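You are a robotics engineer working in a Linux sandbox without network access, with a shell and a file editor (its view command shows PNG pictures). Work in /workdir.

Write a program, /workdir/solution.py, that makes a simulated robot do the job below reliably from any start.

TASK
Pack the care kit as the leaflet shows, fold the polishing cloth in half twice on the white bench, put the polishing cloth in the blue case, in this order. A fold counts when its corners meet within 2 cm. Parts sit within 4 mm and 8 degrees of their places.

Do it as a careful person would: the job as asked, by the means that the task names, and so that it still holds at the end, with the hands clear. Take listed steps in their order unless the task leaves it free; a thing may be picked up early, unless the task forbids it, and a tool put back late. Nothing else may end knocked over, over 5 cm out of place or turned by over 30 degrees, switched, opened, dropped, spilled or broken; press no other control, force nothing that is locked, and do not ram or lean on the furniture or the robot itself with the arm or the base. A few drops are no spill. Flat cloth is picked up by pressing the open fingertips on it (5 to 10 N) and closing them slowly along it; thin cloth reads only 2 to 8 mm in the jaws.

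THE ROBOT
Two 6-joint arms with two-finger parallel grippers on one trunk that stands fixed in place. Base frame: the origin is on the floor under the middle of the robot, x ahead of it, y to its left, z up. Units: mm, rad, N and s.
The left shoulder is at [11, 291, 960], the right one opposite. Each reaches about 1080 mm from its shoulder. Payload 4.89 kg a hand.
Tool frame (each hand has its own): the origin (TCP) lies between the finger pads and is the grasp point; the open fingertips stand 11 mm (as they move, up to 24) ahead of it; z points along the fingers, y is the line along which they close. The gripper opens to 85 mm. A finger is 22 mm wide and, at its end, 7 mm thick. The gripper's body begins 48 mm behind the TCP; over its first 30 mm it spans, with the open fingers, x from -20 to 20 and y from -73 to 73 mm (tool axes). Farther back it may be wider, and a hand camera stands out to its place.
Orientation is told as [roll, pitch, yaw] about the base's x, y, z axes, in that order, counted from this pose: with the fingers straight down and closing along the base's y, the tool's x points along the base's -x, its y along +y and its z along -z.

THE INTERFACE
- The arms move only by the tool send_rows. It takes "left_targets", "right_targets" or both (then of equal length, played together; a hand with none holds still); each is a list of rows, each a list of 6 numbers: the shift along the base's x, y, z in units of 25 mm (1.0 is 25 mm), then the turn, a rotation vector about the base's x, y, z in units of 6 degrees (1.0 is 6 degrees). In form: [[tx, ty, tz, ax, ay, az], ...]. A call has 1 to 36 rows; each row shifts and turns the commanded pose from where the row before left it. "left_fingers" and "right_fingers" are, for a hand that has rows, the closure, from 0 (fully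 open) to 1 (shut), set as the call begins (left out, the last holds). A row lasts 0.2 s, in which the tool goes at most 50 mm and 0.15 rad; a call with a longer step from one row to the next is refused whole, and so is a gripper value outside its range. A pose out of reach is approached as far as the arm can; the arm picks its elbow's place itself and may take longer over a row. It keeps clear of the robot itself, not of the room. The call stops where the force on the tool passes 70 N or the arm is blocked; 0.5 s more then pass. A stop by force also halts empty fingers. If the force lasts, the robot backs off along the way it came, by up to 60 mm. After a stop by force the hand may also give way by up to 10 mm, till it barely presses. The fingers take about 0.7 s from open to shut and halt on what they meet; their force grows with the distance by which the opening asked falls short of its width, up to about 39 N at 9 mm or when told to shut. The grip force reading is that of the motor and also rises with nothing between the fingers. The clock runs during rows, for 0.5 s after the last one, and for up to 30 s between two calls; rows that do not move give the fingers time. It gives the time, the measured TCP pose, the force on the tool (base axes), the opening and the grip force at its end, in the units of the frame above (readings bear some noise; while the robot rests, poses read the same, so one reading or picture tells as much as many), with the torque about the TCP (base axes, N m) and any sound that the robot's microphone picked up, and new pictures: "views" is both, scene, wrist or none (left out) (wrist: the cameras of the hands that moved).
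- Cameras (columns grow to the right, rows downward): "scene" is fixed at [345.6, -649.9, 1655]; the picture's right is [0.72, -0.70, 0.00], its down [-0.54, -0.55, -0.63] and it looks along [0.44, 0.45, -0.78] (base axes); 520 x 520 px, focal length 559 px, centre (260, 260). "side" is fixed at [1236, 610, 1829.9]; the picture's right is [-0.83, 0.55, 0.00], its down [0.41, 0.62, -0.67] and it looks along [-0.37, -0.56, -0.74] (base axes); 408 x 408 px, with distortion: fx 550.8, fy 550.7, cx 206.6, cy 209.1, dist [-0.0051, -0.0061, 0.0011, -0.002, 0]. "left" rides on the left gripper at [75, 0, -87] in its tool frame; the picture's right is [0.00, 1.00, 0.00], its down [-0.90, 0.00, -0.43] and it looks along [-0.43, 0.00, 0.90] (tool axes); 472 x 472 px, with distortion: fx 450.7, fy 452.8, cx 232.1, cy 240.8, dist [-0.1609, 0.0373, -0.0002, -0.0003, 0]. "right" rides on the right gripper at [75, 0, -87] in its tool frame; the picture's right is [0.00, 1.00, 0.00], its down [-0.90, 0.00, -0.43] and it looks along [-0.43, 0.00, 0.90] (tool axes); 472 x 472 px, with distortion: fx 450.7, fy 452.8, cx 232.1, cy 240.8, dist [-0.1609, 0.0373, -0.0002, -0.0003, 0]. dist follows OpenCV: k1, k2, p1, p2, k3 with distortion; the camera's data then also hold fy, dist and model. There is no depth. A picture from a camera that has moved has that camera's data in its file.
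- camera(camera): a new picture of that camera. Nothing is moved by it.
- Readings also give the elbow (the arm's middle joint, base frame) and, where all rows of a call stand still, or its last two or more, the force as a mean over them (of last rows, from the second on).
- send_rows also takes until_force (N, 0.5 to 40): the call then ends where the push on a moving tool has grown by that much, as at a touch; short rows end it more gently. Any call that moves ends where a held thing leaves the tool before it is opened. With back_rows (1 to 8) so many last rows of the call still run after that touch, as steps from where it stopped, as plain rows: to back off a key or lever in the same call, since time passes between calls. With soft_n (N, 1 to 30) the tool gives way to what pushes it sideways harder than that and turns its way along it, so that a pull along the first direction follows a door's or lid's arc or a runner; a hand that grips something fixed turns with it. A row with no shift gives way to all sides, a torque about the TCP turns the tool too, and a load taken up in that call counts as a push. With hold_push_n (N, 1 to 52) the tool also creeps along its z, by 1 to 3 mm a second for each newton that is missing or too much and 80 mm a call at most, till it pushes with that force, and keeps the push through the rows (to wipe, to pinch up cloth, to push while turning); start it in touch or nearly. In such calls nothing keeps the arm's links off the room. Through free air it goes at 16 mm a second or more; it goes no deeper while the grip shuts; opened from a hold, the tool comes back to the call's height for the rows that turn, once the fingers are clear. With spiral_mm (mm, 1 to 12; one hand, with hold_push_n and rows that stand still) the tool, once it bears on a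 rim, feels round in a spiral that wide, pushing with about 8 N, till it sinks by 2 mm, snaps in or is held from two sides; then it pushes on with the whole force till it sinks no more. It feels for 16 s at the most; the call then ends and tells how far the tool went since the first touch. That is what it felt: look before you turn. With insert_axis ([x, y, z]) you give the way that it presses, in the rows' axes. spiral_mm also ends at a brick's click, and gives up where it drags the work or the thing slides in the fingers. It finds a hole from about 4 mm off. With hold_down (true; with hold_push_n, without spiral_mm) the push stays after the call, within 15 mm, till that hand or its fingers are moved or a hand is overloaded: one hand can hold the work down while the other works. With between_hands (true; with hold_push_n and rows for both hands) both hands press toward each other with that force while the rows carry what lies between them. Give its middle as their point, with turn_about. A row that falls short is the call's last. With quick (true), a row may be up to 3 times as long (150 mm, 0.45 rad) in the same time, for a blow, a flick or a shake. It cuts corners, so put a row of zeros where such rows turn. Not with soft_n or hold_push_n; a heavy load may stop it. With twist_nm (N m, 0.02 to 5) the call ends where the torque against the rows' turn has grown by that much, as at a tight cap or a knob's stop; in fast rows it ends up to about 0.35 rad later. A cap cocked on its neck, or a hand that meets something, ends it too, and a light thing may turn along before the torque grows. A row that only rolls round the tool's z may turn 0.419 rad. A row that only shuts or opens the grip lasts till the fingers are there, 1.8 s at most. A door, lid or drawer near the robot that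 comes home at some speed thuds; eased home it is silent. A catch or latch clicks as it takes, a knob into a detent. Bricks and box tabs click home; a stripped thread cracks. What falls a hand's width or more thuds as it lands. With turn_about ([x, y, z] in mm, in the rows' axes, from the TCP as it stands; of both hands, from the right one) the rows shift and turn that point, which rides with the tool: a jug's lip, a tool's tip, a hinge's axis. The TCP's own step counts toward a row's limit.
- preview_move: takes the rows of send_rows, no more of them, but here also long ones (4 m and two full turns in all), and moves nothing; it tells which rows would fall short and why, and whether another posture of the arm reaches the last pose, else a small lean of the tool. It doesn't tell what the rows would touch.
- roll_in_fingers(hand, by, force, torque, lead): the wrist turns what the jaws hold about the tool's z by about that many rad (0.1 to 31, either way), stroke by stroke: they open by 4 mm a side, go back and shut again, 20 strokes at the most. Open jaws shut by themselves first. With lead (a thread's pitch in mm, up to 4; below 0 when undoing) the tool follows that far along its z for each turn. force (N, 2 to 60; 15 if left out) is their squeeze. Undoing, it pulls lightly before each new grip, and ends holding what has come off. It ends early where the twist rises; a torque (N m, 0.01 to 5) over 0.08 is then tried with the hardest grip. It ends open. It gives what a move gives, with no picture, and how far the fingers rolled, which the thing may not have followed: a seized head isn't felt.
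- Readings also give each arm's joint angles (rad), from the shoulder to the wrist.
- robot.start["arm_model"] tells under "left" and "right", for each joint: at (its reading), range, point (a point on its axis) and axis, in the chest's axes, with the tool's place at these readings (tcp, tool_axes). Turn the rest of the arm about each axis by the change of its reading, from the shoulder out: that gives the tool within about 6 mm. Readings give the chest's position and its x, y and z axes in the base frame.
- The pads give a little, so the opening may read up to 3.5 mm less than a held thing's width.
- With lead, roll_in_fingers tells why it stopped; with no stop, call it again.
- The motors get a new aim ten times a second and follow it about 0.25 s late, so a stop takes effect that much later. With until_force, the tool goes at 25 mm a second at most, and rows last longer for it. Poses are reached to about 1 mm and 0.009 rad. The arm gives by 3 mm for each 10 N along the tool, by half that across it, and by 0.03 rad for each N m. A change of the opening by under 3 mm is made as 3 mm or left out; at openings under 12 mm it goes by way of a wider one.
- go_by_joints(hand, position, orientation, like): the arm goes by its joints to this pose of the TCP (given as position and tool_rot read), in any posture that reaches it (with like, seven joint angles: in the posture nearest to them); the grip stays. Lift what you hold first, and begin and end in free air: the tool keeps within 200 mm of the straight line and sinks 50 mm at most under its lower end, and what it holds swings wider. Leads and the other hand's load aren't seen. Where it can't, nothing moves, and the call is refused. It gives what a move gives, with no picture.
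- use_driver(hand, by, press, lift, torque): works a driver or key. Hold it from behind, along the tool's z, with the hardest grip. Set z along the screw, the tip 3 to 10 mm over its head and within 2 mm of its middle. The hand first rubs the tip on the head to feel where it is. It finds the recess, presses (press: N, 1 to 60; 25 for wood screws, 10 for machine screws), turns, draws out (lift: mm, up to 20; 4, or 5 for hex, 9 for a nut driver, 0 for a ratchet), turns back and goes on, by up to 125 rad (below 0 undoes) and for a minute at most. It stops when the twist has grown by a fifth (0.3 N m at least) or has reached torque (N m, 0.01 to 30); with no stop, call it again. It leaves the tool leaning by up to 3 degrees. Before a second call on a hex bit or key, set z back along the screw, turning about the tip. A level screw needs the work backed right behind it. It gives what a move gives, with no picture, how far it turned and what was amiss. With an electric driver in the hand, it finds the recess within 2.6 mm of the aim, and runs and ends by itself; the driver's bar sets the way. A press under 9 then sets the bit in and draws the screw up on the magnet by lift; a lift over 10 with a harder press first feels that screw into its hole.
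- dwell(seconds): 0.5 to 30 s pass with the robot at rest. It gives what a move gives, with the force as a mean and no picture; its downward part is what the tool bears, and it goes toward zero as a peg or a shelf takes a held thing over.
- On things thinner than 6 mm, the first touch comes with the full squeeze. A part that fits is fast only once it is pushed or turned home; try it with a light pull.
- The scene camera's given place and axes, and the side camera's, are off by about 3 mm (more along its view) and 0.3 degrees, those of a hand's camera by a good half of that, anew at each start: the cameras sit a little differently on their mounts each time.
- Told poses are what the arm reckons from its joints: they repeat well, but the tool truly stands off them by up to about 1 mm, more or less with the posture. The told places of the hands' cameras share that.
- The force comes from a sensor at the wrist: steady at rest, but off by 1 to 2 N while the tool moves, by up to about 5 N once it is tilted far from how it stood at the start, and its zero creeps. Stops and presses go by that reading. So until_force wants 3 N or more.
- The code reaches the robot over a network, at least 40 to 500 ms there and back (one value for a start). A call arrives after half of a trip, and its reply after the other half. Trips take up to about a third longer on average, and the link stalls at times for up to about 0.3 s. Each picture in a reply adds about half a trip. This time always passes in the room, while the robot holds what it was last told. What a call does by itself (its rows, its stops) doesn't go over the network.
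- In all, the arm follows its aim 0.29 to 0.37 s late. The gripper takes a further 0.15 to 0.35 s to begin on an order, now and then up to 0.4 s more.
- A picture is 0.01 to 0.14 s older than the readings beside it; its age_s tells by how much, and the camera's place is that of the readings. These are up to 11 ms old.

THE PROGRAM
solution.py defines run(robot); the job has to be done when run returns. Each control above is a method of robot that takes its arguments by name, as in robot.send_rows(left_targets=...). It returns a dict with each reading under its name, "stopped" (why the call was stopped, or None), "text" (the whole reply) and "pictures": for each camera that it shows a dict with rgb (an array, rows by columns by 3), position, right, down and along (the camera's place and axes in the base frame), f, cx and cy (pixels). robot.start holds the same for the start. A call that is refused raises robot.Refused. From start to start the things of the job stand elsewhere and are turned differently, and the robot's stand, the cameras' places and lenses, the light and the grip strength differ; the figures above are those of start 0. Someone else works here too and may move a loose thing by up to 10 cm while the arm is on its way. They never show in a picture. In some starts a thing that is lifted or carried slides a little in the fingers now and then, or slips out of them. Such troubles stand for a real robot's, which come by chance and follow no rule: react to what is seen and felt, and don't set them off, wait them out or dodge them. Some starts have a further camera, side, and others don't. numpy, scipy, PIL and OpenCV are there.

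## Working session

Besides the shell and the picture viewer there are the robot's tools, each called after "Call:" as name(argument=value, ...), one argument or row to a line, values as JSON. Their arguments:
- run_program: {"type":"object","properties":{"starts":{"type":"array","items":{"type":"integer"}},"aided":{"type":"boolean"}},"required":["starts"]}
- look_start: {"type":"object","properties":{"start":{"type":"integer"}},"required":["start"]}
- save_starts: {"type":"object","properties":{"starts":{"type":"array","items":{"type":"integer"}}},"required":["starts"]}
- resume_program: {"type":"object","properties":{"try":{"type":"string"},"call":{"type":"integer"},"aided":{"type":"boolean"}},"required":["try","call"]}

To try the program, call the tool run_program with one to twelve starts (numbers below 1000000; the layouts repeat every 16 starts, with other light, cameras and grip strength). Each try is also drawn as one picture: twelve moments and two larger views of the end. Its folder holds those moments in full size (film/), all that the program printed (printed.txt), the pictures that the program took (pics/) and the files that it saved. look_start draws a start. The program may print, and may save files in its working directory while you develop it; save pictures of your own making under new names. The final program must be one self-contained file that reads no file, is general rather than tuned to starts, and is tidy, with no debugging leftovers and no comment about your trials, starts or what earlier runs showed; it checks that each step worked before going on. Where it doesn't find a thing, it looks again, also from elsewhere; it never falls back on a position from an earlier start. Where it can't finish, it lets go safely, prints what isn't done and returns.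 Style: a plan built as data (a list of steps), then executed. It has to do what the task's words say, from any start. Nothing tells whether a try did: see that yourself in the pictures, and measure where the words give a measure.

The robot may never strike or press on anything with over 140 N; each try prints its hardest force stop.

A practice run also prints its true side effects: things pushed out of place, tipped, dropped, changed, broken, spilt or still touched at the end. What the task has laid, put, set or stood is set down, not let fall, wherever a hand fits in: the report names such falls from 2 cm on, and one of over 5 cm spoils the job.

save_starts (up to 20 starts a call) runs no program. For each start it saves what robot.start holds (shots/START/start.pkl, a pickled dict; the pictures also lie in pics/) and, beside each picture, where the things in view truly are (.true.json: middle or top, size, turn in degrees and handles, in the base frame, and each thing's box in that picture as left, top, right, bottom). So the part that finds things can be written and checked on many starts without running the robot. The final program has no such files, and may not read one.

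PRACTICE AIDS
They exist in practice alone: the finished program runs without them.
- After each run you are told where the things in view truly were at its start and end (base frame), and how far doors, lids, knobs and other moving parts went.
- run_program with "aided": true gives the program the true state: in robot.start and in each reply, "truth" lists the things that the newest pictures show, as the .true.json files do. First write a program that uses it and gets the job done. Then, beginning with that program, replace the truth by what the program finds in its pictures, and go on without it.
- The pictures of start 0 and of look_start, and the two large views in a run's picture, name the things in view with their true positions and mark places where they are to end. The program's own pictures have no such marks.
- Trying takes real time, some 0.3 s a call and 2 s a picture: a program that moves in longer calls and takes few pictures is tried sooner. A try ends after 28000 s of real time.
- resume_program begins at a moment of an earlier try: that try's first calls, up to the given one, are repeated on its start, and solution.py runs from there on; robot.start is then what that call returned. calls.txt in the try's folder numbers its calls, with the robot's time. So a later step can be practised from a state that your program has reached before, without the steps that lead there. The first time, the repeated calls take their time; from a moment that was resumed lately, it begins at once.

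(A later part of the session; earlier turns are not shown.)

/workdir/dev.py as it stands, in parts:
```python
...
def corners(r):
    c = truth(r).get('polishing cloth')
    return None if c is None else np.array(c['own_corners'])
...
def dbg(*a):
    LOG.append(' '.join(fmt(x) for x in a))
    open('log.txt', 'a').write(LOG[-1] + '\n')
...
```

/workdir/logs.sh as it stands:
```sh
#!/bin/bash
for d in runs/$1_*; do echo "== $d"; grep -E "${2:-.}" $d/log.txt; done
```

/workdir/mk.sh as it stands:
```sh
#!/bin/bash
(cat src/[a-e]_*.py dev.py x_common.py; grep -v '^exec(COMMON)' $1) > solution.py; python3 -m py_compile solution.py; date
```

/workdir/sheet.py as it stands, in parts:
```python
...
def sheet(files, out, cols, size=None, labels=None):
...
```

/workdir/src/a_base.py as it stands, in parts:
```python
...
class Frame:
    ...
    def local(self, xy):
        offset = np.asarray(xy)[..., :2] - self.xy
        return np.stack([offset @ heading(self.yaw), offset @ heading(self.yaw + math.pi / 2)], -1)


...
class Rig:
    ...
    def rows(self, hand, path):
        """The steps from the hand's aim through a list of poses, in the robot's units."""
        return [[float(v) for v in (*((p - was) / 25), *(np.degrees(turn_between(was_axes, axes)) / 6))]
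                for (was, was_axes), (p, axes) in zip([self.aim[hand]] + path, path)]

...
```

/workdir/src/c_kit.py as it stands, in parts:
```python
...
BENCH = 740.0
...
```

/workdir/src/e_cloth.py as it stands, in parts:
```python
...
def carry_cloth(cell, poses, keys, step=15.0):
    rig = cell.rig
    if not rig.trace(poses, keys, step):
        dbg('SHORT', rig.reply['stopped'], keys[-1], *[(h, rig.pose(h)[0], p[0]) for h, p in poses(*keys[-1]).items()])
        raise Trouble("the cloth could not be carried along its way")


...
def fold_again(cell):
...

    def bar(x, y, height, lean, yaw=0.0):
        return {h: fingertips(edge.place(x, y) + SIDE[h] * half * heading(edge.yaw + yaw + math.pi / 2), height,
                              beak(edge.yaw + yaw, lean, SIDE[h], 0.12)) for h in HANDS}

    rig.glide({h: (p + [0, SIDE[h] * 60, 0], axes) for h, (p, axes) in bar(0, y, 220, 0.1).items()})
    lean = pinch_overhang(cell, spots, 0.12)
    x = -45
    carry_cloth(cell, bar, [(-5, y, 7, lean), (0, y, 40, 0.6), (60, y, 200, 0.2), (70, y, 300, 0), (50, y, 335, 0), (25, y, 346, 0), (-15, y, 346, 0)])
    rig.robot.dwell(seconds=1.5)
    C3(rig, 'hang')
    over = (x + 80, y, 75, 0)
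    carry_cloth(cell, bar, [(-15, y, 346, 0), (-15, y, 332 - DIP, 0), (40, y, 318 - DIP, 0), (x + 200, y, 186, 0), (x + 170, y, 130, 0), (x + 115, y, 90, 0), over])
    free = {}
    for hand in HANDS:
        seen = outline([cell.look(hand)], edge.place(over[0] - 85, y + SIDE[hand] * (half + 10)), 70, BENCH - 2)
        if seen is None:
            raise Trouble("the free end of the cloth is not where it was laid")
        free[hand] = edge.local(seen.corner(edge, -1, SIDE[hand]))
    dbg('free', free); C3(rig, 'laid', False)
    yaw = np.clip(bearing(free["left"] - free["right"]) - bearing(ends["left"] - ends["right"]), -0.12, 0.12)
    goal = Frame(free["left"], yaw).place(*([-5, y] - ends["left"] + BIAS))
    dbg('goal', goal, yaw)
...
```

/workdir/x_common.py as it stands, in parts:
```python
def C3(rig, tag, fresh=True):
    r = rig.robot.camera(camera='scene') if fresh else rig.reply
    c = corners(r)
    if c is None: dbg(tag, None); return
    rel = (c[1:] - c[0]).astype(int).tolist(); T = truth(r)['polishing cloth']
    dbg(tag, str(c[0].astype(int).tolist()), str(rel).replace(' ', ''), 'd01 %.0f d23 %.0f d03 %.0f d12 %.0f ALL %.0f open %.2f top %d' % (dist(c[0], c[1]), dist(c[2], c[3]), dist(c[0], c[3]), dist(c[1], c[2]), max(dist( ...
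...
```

View /workdir/v/a.png

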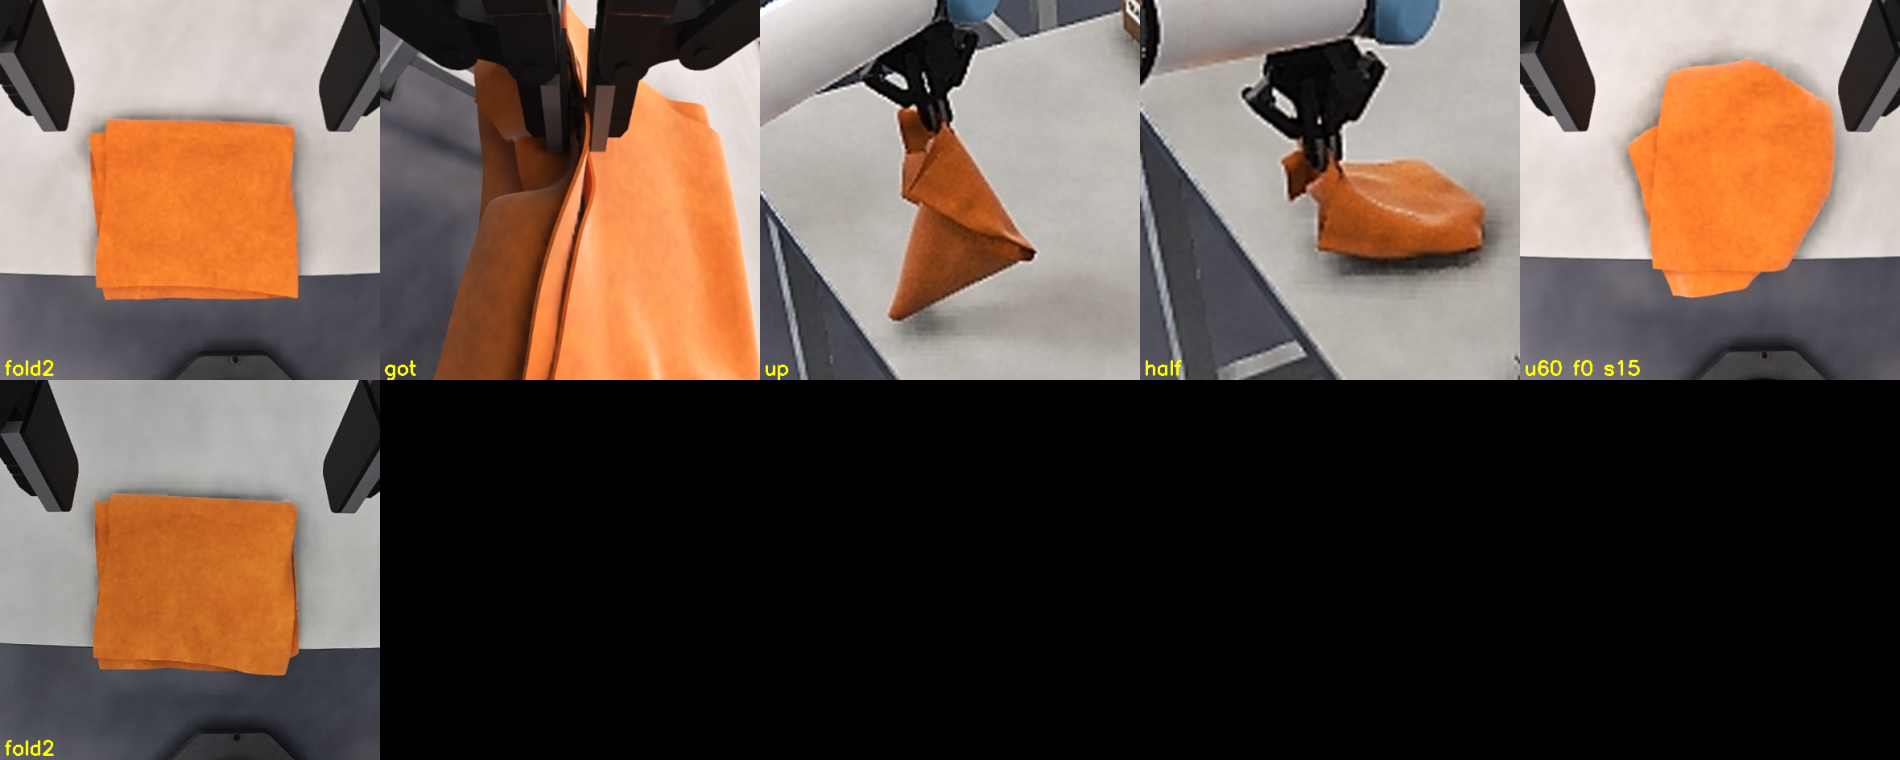

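```bash
cd /workdir && python3 - <<'EOF'
s=open('src/e_cloth.py').read()
old=s[s.index("    carry_cloth(cell, bar, [(-5, y, 7, lean), (0, y, 40, 0.6), (60"):s.index("    free = {}\n")]
new='''    carry_cloth(cell, bar, [(-5, y, 7, lean), (0, y, 40, 0.6), (60, y, 200, 0.2), (70, y, 300, 0), (50, y, 335, 0), (25, y, 346, 0), (-28, y, 346, 0)])
    rig.robot.dwell(seconds=1.5)
    C3(rig, 'hang')
    over = (x + 80, y, 75, 0)
    X = 230
    carry_cloth(cell, bar, [(-28, y, 346, 0), (-28, y, 308, 0), (40, y, 300, 0), (160, y, 205, 0), (X, y, DIP, 0)])
    for _ in range(12):
        c = corners(rig.robot.camera(camera='scene'))[[0, 3]]; e = edge.local(c); hang = np.hypot(e[:, 0], np.minimum(c[:, 2] - BENCH - 1, 0)) * -np.sign(e[:, 0])
        dbg('pull', X, hang, e[:, 0])
        if hang.max() < 27: break
        step = max(min(hang.max() - 25, 15), 4); carry_cloth(cell, bar, [(X, y, DIP, 0), (X + step, y, DIP, 0)], 8.0); X += step
    carry_cloth(cell, bar, [(X, y, DIP, 0), (x + 180, y, 125, 0), (x + 115, y, 90, 0), over])
'''
s=s.replace(old,new)
open('src/e_cloth.py','w').write(s)
s=open('e23.py').read()
s=s.replace("(38, [","(110, [").replace("(44, [","(70, [").replace("(32, [","(90, [")
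open('e23.py','w').write(s)
EOF
./mk.sh e23.py
```

```text
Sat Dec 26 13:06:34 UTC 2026
```

Call:
run_program(
  starts=[16,18,20,22,23,26,28],
  aided=true,
)

```text
start 16: the program ran to its end; ended at 252 s after 123 calls; force stops 0; side effects: none; picture: runs/031_start16/film.png
truly, at the start (base frame, mm): care case middle [815.0, -401.0, 752.0], turned -85.0 degrees; glass cleaner bottle middle [970.0, -164.0, 778.0], turned -120.0 degrees; brass gland middle [699.0, -196.0, 759.0], turned -137.0 degrees; grease tub middle [870.0, -186.0, 758.0], turned 66.0 degrees; stopping plug middle [612.0, -363.0, 754.0], turned 4.0 degrees; drying capsule middle [622.0, -228.0, 761.0], turned 98.0 degrees; touch-up paint pot middle [768.0, -155.0, 758.0], turned 46.0 degrees; polishing cloth middle [798.0, 104.0, 741.0], its own corners [[606.0, 265.0, 741.0], [640.0, -77.0, 741.0], [980.0, -50.0, 741.0], [947.0, 291.0, 741.0]], 100% lying open; white bench top [907.0, -50.0, 740.0], turned -90.0 degrees; blue case top [784.0, -404.0, 744.0], turned -85.0 degrees
truly, at the end (base frame, mm): care case middle [815.0, -401.0, 752.0], turned -85.0 degrees; glass cleaner bottle middle [970.0, -164.0, 778.0], turned -120.0 degrees; brass gland middle [699.0, -196.0, 759.0], turned -137.0 degrees; grease tub middle [870.0, -186.0, 758.0], turned 66.0 degrees; stopping plug middle [612.0, -363.0, 754.0], turned 4.0 degrees; drying capsule middle [622.0, -228.0, 761.0], turned 98.0 degrees; touch-up paint pot middle [768.0, -155.0, 758.0], turned 46.0 degrees; polishing cloth middle [609.0, 106.0, 748.0], its own corners [[530.0, 26.0, 735.0], [552.0, 81.0, 741.0], [520.0, 40.0, 729.0], [530.0, 36.0, 735.0]], 26% lying open; white bench top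 [907.0, -50.0, 740.0], turned -90.0 degrees; blue case top [784.0, -404.0, 744.0], turned -85.0 degrees

start 18: the program ran to its end; ended at 375 s after 164 calls; force stops 0; side effects: none; picture: runs/031_start18/film.png
truly, at the start (base frame, mm): care case middle [700.0, -385.0, 752.0], turned 85.0 degrees; glass cleaner bottle middle [508.0, -124.0, 778.0], turned -10.0 degrees; brass gland middle [578.0, -185.0, 759.0], turned -127.0 degrees; grease tub middle [732.0, -196.0, 758.0], turned 38.0 degrees; stopping plug middle [501.0, -244.0, 754.0], turned 58.0 degrees; drying capsule middle [671.0, -187.0, 761.0], turned 70.0 degrees; touch-up paint pot middle [767.0, -131.0, 758.0], turned -59.0 degrees; polishing cloth middle [673.0, 155.0, 741.0], its own corners [[532.0, 362.0, 741.0], [471.0, 24.0, 741.0], [806.0, -43.0, 741.0], [867.0, 295.0, 741.0]], 100% lying open; white bench top [807.0, 0.0, 740.0], turned -90.0 degrees; blue case top [731.0, -387.0, 744.0], turned 85.0 degrees
truly, at the end (base frame, mm): care case middle [700.0, -385.0, 752.0], turned 85.0 degrees; glass cleaner bottle middle [508.0, -124.0, 778.0], turned -10.0 degrees; brass gland middle [578.0, -185.0, 759.0], turned -127.0 degrees; grease tub middle [732.0, -196.0, 758.0], turned 38.0 degrees; stopping plug middle [501.0, -244.0, 754.0], turned 58.0 degrees; drying capsule middle [671.0, -187.0, 761.0], turned 70.0 degrees; touch-up paint pot middle [767.0, -131.0, 758.0], turned -59.0 degrees; polishing cloth middle [725.0, -392.0, 754.0], its own corners [[649.0, -484.0, 745.0], [650.0, -472.0, 756.0], [653.0, -484.0, 748.0], [661.0, -481.0, 747.0]], 21% lying open; white bench top [807.0, 0.0, 740.0], turned -90.0 degrees; blue case top [731.0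, -387.0, 744.0], turned 85.0 degrees; leaflet middle [1029.0, -158.0, 873.0], turned -100.0 degrees

start 20: the program ran to its end; ended at 368 s after 174 calls; force stops 0; side effects: none; picture: runs/031_start20/film.png
truly, at the start (base frame, mm): care case middle [771.0, -457.0, 752.0], turned -157.0 degrees; glass cleaner bottle middle [796.0, -159.0, 778.0], turned 46.0 degrees; brass gland middle [953.0, -210.0, 759.0], turned -60.0 degrees; grease tub middle [892.0, -194.0, 758.0], turned -55.0 degrees; stopping plug middle [663.0, -172.0, 754.0], turned -176.0 degrees; drying capsule middle [667.0, -226.0, 761.0], turned 141.0 degrees; touch-up paint pot middle [809.0, -236.0, 758.0], turned 78.0 degrees; polishing cloth middle [768.0, 102.0, 741.0], its own corners [[569.0, 254.0, 741.0], [618.0, -86.0, 741.0], [957.0, -44.0, 741.0], [908.0, 296.0, 741.0]], 100% lying open; white bench top [907.0, -50.0, 740.0], turned -90.0 degrees; blue case top [759.0, -429.0, 744.0], turned -157.0 degrees
truly, at the end (base frame, mm): care case middle [771.0, -457.0, 752.0], turned -157.0 degrees; glass cleaner bottle middle [796.0, -159.0, 778.0], turned 46.0 degrees; brass gland middle [953.0, -210.0, 759.0], turned -60.0 degrees; grease tub middle [892.0, -194.0, 758.0], turned -55.0 degrees; stopping plug middle [663.0, -172.0, 754.0], turned -176.0 degrees; drying capsule middle [667.0, -226.0, 761.0], turned 141.0 degrees; touch-up paint pot middle [809.0, -236.0, 758.0], turned 78.0 degrees; polishing cloth middle [747.0, -426.0, 754.0], its own corners [[632.0, -396.0, 745.0], [647.0, -408.0, 764.0], [634.0, -414.0, 759.0], [636.0, -410.0, 747.0]], 23% lying open; white bench top [907.0, -50.0, 740.0], turned -90.0 degrees; blue case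 top [759.0, -429.0, 744.0], turned -157.0 degrees; leaflet middle [1119.0, -175.0, 873.0], turned -92.0 degrees

start 22: the program ran to its end; ended at 234 s after 122 calls; force stops 0; side effects: ck cloth is still touched; picture: runs/031_start22/film.png
truly, at the start (base frame, mm): care case middle [740.0, -456.0, 752.0], turned -23.0 degrees; glass cleaner bottle middle [768.0, -183.0, 778.0], turned 35.0 degrees; brass gland middle [574.0, -163.0, 759.0], turned -7.0 degrees; grease tub middle [964.0, -234.0, 758.0], turned 131.0 degrees; stopping plug middle [858.0, -147.0, 754.0], turned -122.0 degrees; drying capsule middle [864.0, -227.0, 761.0], turned -180.0 degrees; touch-up paint pot middle [685.0, -150.0, 758.0], turned -164.0 degrees; polishing cloth middle [777.0, 79.0, 741.0], its own corners [[591.0, 247.0, 741.0], [612.0, -96.0, 741.0], [953.0, -82.0, 741.0], [933.0, 261.0, 741.0]], 100% lying open; white bench top [907.0, -50.0, 740.0], turned -90.0 degrees; blue case top [728.0, -485.0, 744.0], turned -23.0 degrees
truly, at the end (base frame, mm): care case middle [740.0, -456.0, 752.0], turned -23.0 degrees; glass cleaner bottle middle [768.0, -183.0, 778.0], turned 35.0 degrees; brass gland middle [574.0, -163.0, 759.0], turned -7.0 degrees; grease tub middle [964.0, -234.0, 758.0], turned 131.0 degrees; stopping plug middle [858.0, -147.0, 754.0], turned -122.0 degrees; drying capsule middle [864.0, -227.0, 761.0], turned -180.0 degrees; touch-up paint pot middle [685.0, -150.0, 758.0], turned -164.0 degrees; polishing cloth middle [686.0, 168.0, 916.0], its own corners [[732.0, 120.0, 1004.0], [721.0, 112.0, 1004.0], [721.0, 117.0, 1012.0], [721.0, 123.0, 1008.0]], 10% lying open; white bench top [907.0, -50.0, 740.0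], turned -90.0 degrees; blue case top [728.0, -485.0, 744.0], turned -23.0 degrees

start 23: the program ran to its end; ended at 255 s after 124 calls; force stops 0; side effects: none; picture: runs/031_start23/film.png
truly, at the start (base frame, mm): care case middle [656.0, -445.0, 752.0], turned 1.0 degrees; glass cleaner bottle middle [845.0, -246.0, 778.0], turned -112.0 degrees; brass gland middle [688.0, -246.0, 759.0], turned 56.0 degrees; grease tub middle [819.0, -182.0, 758.0], turned -77.0 degrees; stopping plug middle [733.0, -193.0, 754.0], turned 159.0 degrees; drying capsule middle [868.0, -390.0, 761.0], turned 100.0 degrees; touch-up paint pot middle [559.0, -234.0, 758.0], turned 43.0 degrees; polishing cloth middle [650.0, 48.0, 741.0], its own corners [[459.0, 209.0, 741.0], [491.0, -132.0, 741.0], [832.0, -107.0, 741.0], [800.0, 235.0, 741.0]], 100% lying open; white bench top [807.0, -100.0, 740.0], turned -90.0 degrees; blue case top [656.0, -476.0, 744.0], turned 1.0 degrees; leaflet middle [996.0, -98.0, 873.0], turned -93.0 degrees
truly, at the end (base frame, mm): care case middle [656.0, -445.0, 752.0], turned 1.0 degrees; glass cleaner bottle middle [845.0, -246.0, 778.0], turned -112.0 degrees; brass gland middle [688.0, -246.0, 759.0], turned 56.0 degrees; grease tub middle [819.0, -182.0, 758.0], turned -77.0 degrees; stopping plug middle [733.0, -193.0, 754.0], turned 159.0 degrees; drying capsule middle [868.0, -390.0, 761.0], turned 100.0 degrees; touch-up paint pot middle [559.0, -234.0, 758.0], turned 43.0 degrees; polishing cloth middle [507.0, 36.0, 745.0], its own corners [[431.0, 107.0, 704.0], [422.0, 95.0, 740.0], [411.0, 91.0, 733.0], [424.0, 96.0, 710.0]], 25% lying open; white bench top [807.0, -100.0, 740.0], turned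 -90.0 degrees; blue case top [656.0, -476.0, 744.0], turned 1.0 degrees

start 26: the program ran to its end; ended at 209 s after 94 calls; force stops 0; side effects: ck cloth is still touched; picture: runs/031_start26/film.png
truly, at the start (base frame, mm): care case middle [787.0, -443.0, 752.0], turned -58.0 degrees; glass cleaner bottle middle [735.0, -148.0, 778.0], turned 52.0 degrees; brass gland middle [733.0, -204.0, 759.0], turned 12.0 degrees; grease tub middle [856.0, -201.0, 758.0], turned 126.0 degrees; stopping plug middle [604.0, -200.0, 754.0], turned -104.0 degrees; drying capsule middle [579.0, -109.0, 761.0], turned 105.0 degrees; touch-up paint pot middle [790.0, -187.0, 758.0], turned 89.0 degrees; polishing cloth middle [790.0, 59.0, 741.0], its own corners [[604.0, 226.0, 741.0], [626.0, -117.0, 741.0], [967.0, -101.0, 741.0], [945.0, 242.0, 741.0]], 100% lying open; white bench top [907.0, -50.0, 740.0], turned -90.0 degrees; blue case top [760.0, -460.0, 744.0], turned -58.0 degrees
truly, at the end (base frame, mm): care case middle [787.0, -443.0, 752.0], turned -58.0 degrees; glass cleaner bottle middle [735.0, -148.0, 778.0], turned 52.0 degrees; brass gland middle [733.0, -204.0, 759.0], turned 12.0 degrees; grease tub middle [856.0, -201.0, 758.0], turned 126.0 degrees; stopping plug middle [604.0, -200.0, 754.0], turned -104.0 degrees; drying capsule middle [579.0, -109.0, 761.0], turned 105.0 degrees; touch-up paint pot middle [790.0, -187.0, 758.0], turned 89.0 degrees; polishing cloth middle [685.0, 167.0, 910.0], its own corners [[733.0, 127.0, 1003.0], [718.0, 120.0, 1003.0], [718.0, 129.0, 1009.0], [718.0, 129.0, 1003.0]], 10% lying open; white bench top [907.0, -50.0, 740.0], turned -90.0 degrees; blue case top [760.0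, -460.0, 744.0], turned -58.0 degrees

start 28: the program ran to its end; ended at 360 s after 159 calls; force stops 0; side effects: none; picture: runs/031_start28/film.png
truly, at the start (base frame, mm): care case middle [750.0, -397.0, 752.0], turned -104.0 degrees; glass cleaner bottle middle [923.0, -197.0, 778.0], turned 86.0 degrees; brass gland middle [664.0, -152.0, 759.0], turned 32.0 degrees; grease tub middle [937.0, -133.0, 758.0], turned 6.0 degrees; stopping plug middle [603.0, -107.0, 754.0], turned -21.0 degrees; drying capsule middle [743.0, -158.0, 761.0], turned -113.0 degrees; touch-up paint pot middle [818.0, -176.0, 758.0], turned 179.0 degrees; polishing cloth middle [759.0, 114.0, 741.0], its own corners [[571.0, 279.0, 741.0], [597.0, -63.0, 741.0], [938.0, -44.0, 741.0], [912.0, 298.0, 741.0]], 100% lying open; white bench top [907.0, -50.0, 740.0], turned -90.0 degrees; blue case top [720.0, -390.0, 744.0], turned -104.0 degrees
truly, at the end (base frame, mm): care case middle [750.0, -397.0, 752.0], turned -104.0 degrees; glass cleaner bottle middle [923.0, -197.0, 778.0], turned 86.0 degrees; brass gland middle [664.0, -152.0, 759.0], turned 32.0 degrees; grease tub middle [937.0, -133.0, 758.0], turned 6.0 degrees; stopping plug middle [603.0, -107.0, 754.0], turned -21.0 degrees; drying capsule middle [743.0, -158.0, 761.0], turned -113.0 degrees; touch-up paint pot middle [818.0, -176.0, 758.0], turned 179.0 degrees; polishing cloth middle [712.0, -405.0, 750.0], its own corners [[776.0, -499.0, 750.0], [769.0, -505.0, 745.0], [766.0, -510.0, 746.0], [768.0, -499.0, 748.0]], 27% lying open; white bench top [907.0, -50.0, 740.0], turned -90.0 degrees; blue case top [720.0, -390.0, 744.0], turned -104.0 degrees
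```

```bash
cd /workdir; ./logs.sh 031 "variant|pull|free|FOLD2|cycle|^up|^in|RESULT|TROUBLE|SHORT" | cut -c1-130 | sed -e 's/ d01.*ALL/ ALL/' | awk '/^pull/{printf "%s %s%s; ", $2,$3,$4; next}{print}'; cat > cmp2.py <<'EOF'
import sys, cv2, numpy as np, glob
idx=eval(sys.argv[1]); rows=[]
for n in sys.argv[2:]:
    for d in sorted(glob.glob(f'runs/{n}*')):
        im=cv2.imread(d+'/sheet.png')
        if im is None: continue
        t=[im[r:r+472,c:c+472] for r in range(0,im.shape[0],472) for c in range(0,im.shape[1],472)]
        rows.append(np.hstack([t[i] if i<len(t) else t[0]*0 for i in idx]))
out=np.vstack(rows); f=min(1,1900/out.shape[1],1600/out.shape[0])
cv2.imwrite('v/a.png',cv2.resize(out,None,fx=f,fy=f,interpolation=cv2.INTER_AREA))
EOF
python3 cmp2.py "[0,2,3,4,6,7,8,12]" 031
```

```text
== runs/031_start16
variant 110 [[85 1 15] [85 0 15] [85 1 0]]
230 [25.722.5]; free {left:[-21.0 194.5] right:[-15.0 25.5]}
FOLD2 [527, 193, 730] [[2,-1,12],[-6,-6,3],[1,-6,5]] ALL 13 open 0.26 top 765
cycle 85 1 15 ends [[-27.9 193.7] [-30.7 17.7]] corners x [-23.2 -21.2 -29.2 -22.2] stack 1
up [592, 104, 969] [[6,24,1],[4,14,9],[2,15,3]] ALL 25 open 0.09 top 1008
in [532, 23, 753] [[-7,10,-11],[-10,12,3],[-1,11,0]] ALL 16 open 0.26 top 765
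RESULT [531, 22, 744] [[-1,10,-18],[-5,11,-19],[-1,10,-4]] ALL 23 open 0.26 top 763
cycle 85 0 15 ends [[-22.0 192.9] [-22.1 17.7]] corners x [-19.0 -20.0 -24.0 -20.0] stack -1
up [663, 22, 1003] [[-57,71,-36],[-35,14,7],[-6,10,0]] ALL 98 open 0.10 top 1012
in [528, 25, 749] [[24,56,-7],[-10,13,-2],[0,11,-1]] ALL 61 open 0.25 top 768
RESULT [530, 26, 735] [[22,55,6],[-10,14,-6],[0,10,0]] ALL 60 open 0.26 top 767
== runs/031_start18
variant 110 [[60 1 15] [60 0 15] [60 1 0]]
230 [29.930.0]; 235.0 [29.930.0]; 240.1 [29.930.0]; 245.1 [29.930.0]; 250.2 [29.929.2]; 255.1 [29.928.8]; 260.0 [24.321.6]; free {left:[-23.0 170.5] right:[-17.0 2.47]}
FOLD2 [428, 168, 733] [[1,0,11],[-5,-6,2],[1,-9,3]] ALL 12 open 0.26 top 770
cycle 60 1 15 ends [[-25.7 167.8] [-29.9 -5.15]] corners x [-22.6 -21.6 -27.6 -21.6] stack 1
up [536, 166, 1003] [[14,2,2],[10,-4,7],[9,-7,-1]] ALL 14 open 0.10 top 1010
in [433, 49, 760] [[-11,11,-16],[-11,13,0],[0,15,1]] ALL 22 open 0.23 top 793
RESULT [428, 51, 743] [[1,6,-19],[-6,10,-17],[0,13,-3]] ALL 21 open 0.24 top 793
cycle 60 0 15 ends [[-18.1 221.0] [-26.2 47.9]] corners x [-22.7 -21.7 -28.7 -22.7] stack -1
up [557, 53, 1013] [[-35,34,-43],[-19,7,2],[-8,11,-4]] ALL 65 open 0.12 top 1016
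in [430, 54, 770] [[6,23,-45],[-11,7,-6],[1,11,-5]] ALL 51 open 0.24 top 777
RESULT [419, 57, 741] [[17,2,-25],[-5,4,-11],[3,10,-2]] ALL 30 open 0.25 top 776
cycle 60 1 0 ends [[-19.3 208.1] [-35.4 54.3]] corners x [-31.7 -14.7 -36.7 -28.7] stack -1
up [558, 54, 1018] [[-42,22,-22],[-18,4,1],[-10,10,-5]] ALL 52 open 0.12 top 1020
in [648, -479, 762] [[1,19,16],[4,7,17],[11,10,11]] ALL 25 open 0.20 top 785
RESULT [649, -484, 745] [[1,12,11],[4,0,3],[12,3,2]] ALL 17 open 0.21 top 784
== runs/031_start20
variant 70 [[85 0 15] [85 1 15] [60 1 15]]
230 [28.728.3]; 234 [28.728.3]; 238 [28.728.3]; 242 [28.728.3]; 246 [28.728.3]; 250 [28.728.3]; 254 [28.728.3]; 258 [28.728.3]; 262 [28.728.3]; 266 [28.727.9]; 270 [28.127.6]; 274 [28.625.9]; free {left:[-26.0 194.5] right:[-20.0 25.4]}
FOLD2 [528, 191, 729] [[-2,-2,9],[-9,-8,-1],[1,-6,4]] ALL 14 open 0.27 top 766
cycle 85 0 15 ends [[-27.9 193.7] [-29.9 18.7]] corners x [-22.4 -24.4 -31.4 -21.4] stack 1
up [595, 136, 983] [[13,23,11],[11,17,19],[9,9,3]] ALL 29 open 0.09 top 1017
in [524, 188, 747] [[0,-1,8],[-9,-7,8],[1,-6,3]] ALL 14 open 0.26 top 771
RESULT [529, 188, 726] [[-3,0,12],[-10,-6,-1],[-2,-5,4]] ALL 16 open 0.27 top 764
cycle 85 1 15 ends [[-26.9 193.3] [-29.1 18.3]] corners x [-21.4 -24.4 -31.4 -23.4] stack 1
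up [594, 133, 984] [[14,24,7],[10,18,17],[9,8,3]] ALL 29 open 0.10 top 1019
in [527, 26, 759] [[-8,7,-10],[-12,10,6],[-1,9,0]] ALL 17 open 0.26 top 776
RESULT [526, 23, 740] [[2,8,-20],[-6,10,-23],[-2,10,-8]] ALL 26 open 0.25 top 764
cycle 60 1 15 ends [[-23.9 198.0] [-25.1 25.0]] corners x [-24.7 -22.6 -30.6 -26.6] stack -1
up [661, 26, 1015] [[-38,23,-26],[-36,20,-17],[-7,9,2]] ALL 51 open 0.10 top 1017
in [633, -394, 755] [[47,0,17],[37,0,23],[9,-11,11]] ALL 50 open 0.22 top 784
RESULT [632, -396, 745] [[15,-12,19],[2,-18,14],[4,-14,2]] ALL 27 open 0.23 top 786
== runs/031_start22
variant 90 [[60 0 15] [40 1 15] [40 0 15]]
230 [38.038.5]; 243.5 [38.037.7]; 256.5 [37.336.0]; 268.8 [28.525.5]; 272.8 [26.223.0]; free {left:[-23.0 191.5] right:[-15.0 20.5]}
FOLD2 [526, 186, 731] [[6,2,15],[-2,-3,6],[1,-8,5]] ALL 16 open 0.26 top 772
cycle 60 0 15 ends [[-24.8 189.4] [-24.8 13.4]] corners x [-23.8 -17.8 -25.8 -22.8] stack 1
up [636, 184, 1005] [[15,4,-2],[11,-1,5],[8,-6,0]] ALL 16 open 0.09 top 1010
in [523, 181, 742] [[6,5,13],[-1,0,15],[1,-6,6]] ALL 15 open 0.23 top 783
RESULT [529, 181, 725] [[0,6,19],[-8,1,11],[-4,-5,7]] ALL 20 open 0.24 top 781
cycle 40 1 15 ends [[-28.7 187.3] [24.1 12.5]] corners x [-20.8 -20.8 -28.8 -24.8] stack 1
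up [641, 182, 1006] [[12,4,1],[8,-1,8],[6,-6,4]] ALL 13 open 0.09 top 1014
TROUBLE ^^^^^^^^^^^^^^^^^^
== runs/031_start23
variant 70 [[85 1 0] [60 1 0] [85 0 0]]
230 [26.425.3]; free {left:[-23.0 170.5] right:[-22.0 -2.54]}
FOLD2 [426, 166, 727] [[3,-3,17],[-3,-10,4],[-1,-7,4]] ALL 18 open 0.26 top 772
cycle 85 1 0 ends [[-24.8 167.6] [-29.0 -9.36]] corners x [-23.0 -20.0 -26.0 -24.0] stack 1
up [494, 91, 970] [[11,36,16],[10,30,26],[3,13,8]] ALL 41 open 0.09 top 1009
in [425, -3, 754] [[-2,9,-12],[-7,14,2],[-3,10,0]] ALL 16 open 0.25 top 777
RESULT [425, -4, 740] [[4,9,-14],[-2,14,-17],[-3,10,-6]] ALL 22 open 0.25 top 765
cycle 60 1 0 ends [[-25.9 167.2] [-26.1 -3.77]] corners x [-24.2 -20.2 -26.2 -27.2] stack -1
up [554, -4, 1014] [[-26,14,-10],[-16,15,2],[-7,9,1]] ALL 31 open 0.10 top 1017
in [408, 100, 747] [[27,-2,22],[17,-7,27],[17,-1,18]] ALL 35 open 0.25 top 777
RESULT [431, 107, 704] [[-9,-12,36],[-20,-16,29],[-7,-11,6]] ALL 39 open 0.25 top 776
== runs/031_start26
variant 90 [[40 1 15] [60 1 15] [85 1 15]]
230 [36.235.8]; 241.2 [36.235.8]; 252.4 [36.035.8]; 263.4 [32.730.2]; 271.1 [23.721.8]; free {left:[-20.0 191.5] right:[-16.0 22.5]}
FOLD2 [527, 190, 734] [[4,-2,11],[-3,-9,3],[2,-9,3]] ALL 13 open 0.26 top 767
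cycle 40 1 15 ends [[-25.0 190.3] [-26.9 14.3]] corners x [-22.7 -18.7 -25.7 -20.7] stack 1
up [635, 185, 1004] [[19,2,2],[13,-5,7],[8,-7,0]] ALL 19 open 0.10 top 1011
TROUBLE ^^^^^^^^^^^^^^^^^^
== runs/031_start28
variant 110 [[85 0 0] [60 0 0] [85 1 15]]
230 [38.438.6]; 243.6 [38.836.5]; 257.4 [30.527.1]; 262.9 [27.123.7]; 266.9 [25.121.6]; free {left:[-24.0 189.5] right:[-16.0 22.5]}
FOLD2 [527, 188, 734] [[2,-1,10],[-5,-6,3],[3,-7,4]] ALL 11 open 0.26 top 774
cycle 85 0 0 ends [[-27.6 188.2] [-26.5 12.3]] corners x [-24.6 -22.6 -29.6 -21.6] stack 1
up [587, 111, 972] [[12,21,-2],[8,12,7],[7,12,2]] ALL 24 open 0.10 top 1010
in [526, 186, 742] [[2,0,8],[-8,-7,7],[1,-7,4]] ALL 13 open 0.26 top 773
RESULT [528, 186, 733] [[0,1,9],[-7,-6,0],[0,-6,2]] ALL 13 open 0.27 top 773
cycle 60 0 0 ends [[-27.7 187.7] [-28.7 11.6]] corners x [-23.6 -23.6 -30.6 -23.6] stack 1
up [636, 185, 1004] [[14,2,3],[8,-4,8],[5,-6,-1]] ALL 14 open 0.10 top 1013
in [523, 184, 747] [[3,0,8],[-7,-8,9],[2,-7,3]] ALL 14 open 0.25 top 768
RESULT [526, 184, 729] [[0,1,12],[-9,-6,2],[0,-7,5]] ALL 15 open 0.26 top 768
cycle 85 1 15 ends [[-30.4 187.2] [-26.7 30.2]] corners x [-25.6 -25.6 -34.6 -25.6] stack 1
up [595, 146, 988] [[15,13,1],[12,7,11],[11,3,2]] ALL 20 open 0.10 top 1017
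in [775, -496, 764] [[-7,-9,-17],[-11,-9,2],[-8,1,-1]] ALL 20 open 0.25 top 781
RESULT [776, -499, 750] [[-7,-6,-5],[-10,-11,-4],[-8,0,-2]] ALL 15 open 0.27 top 777
```

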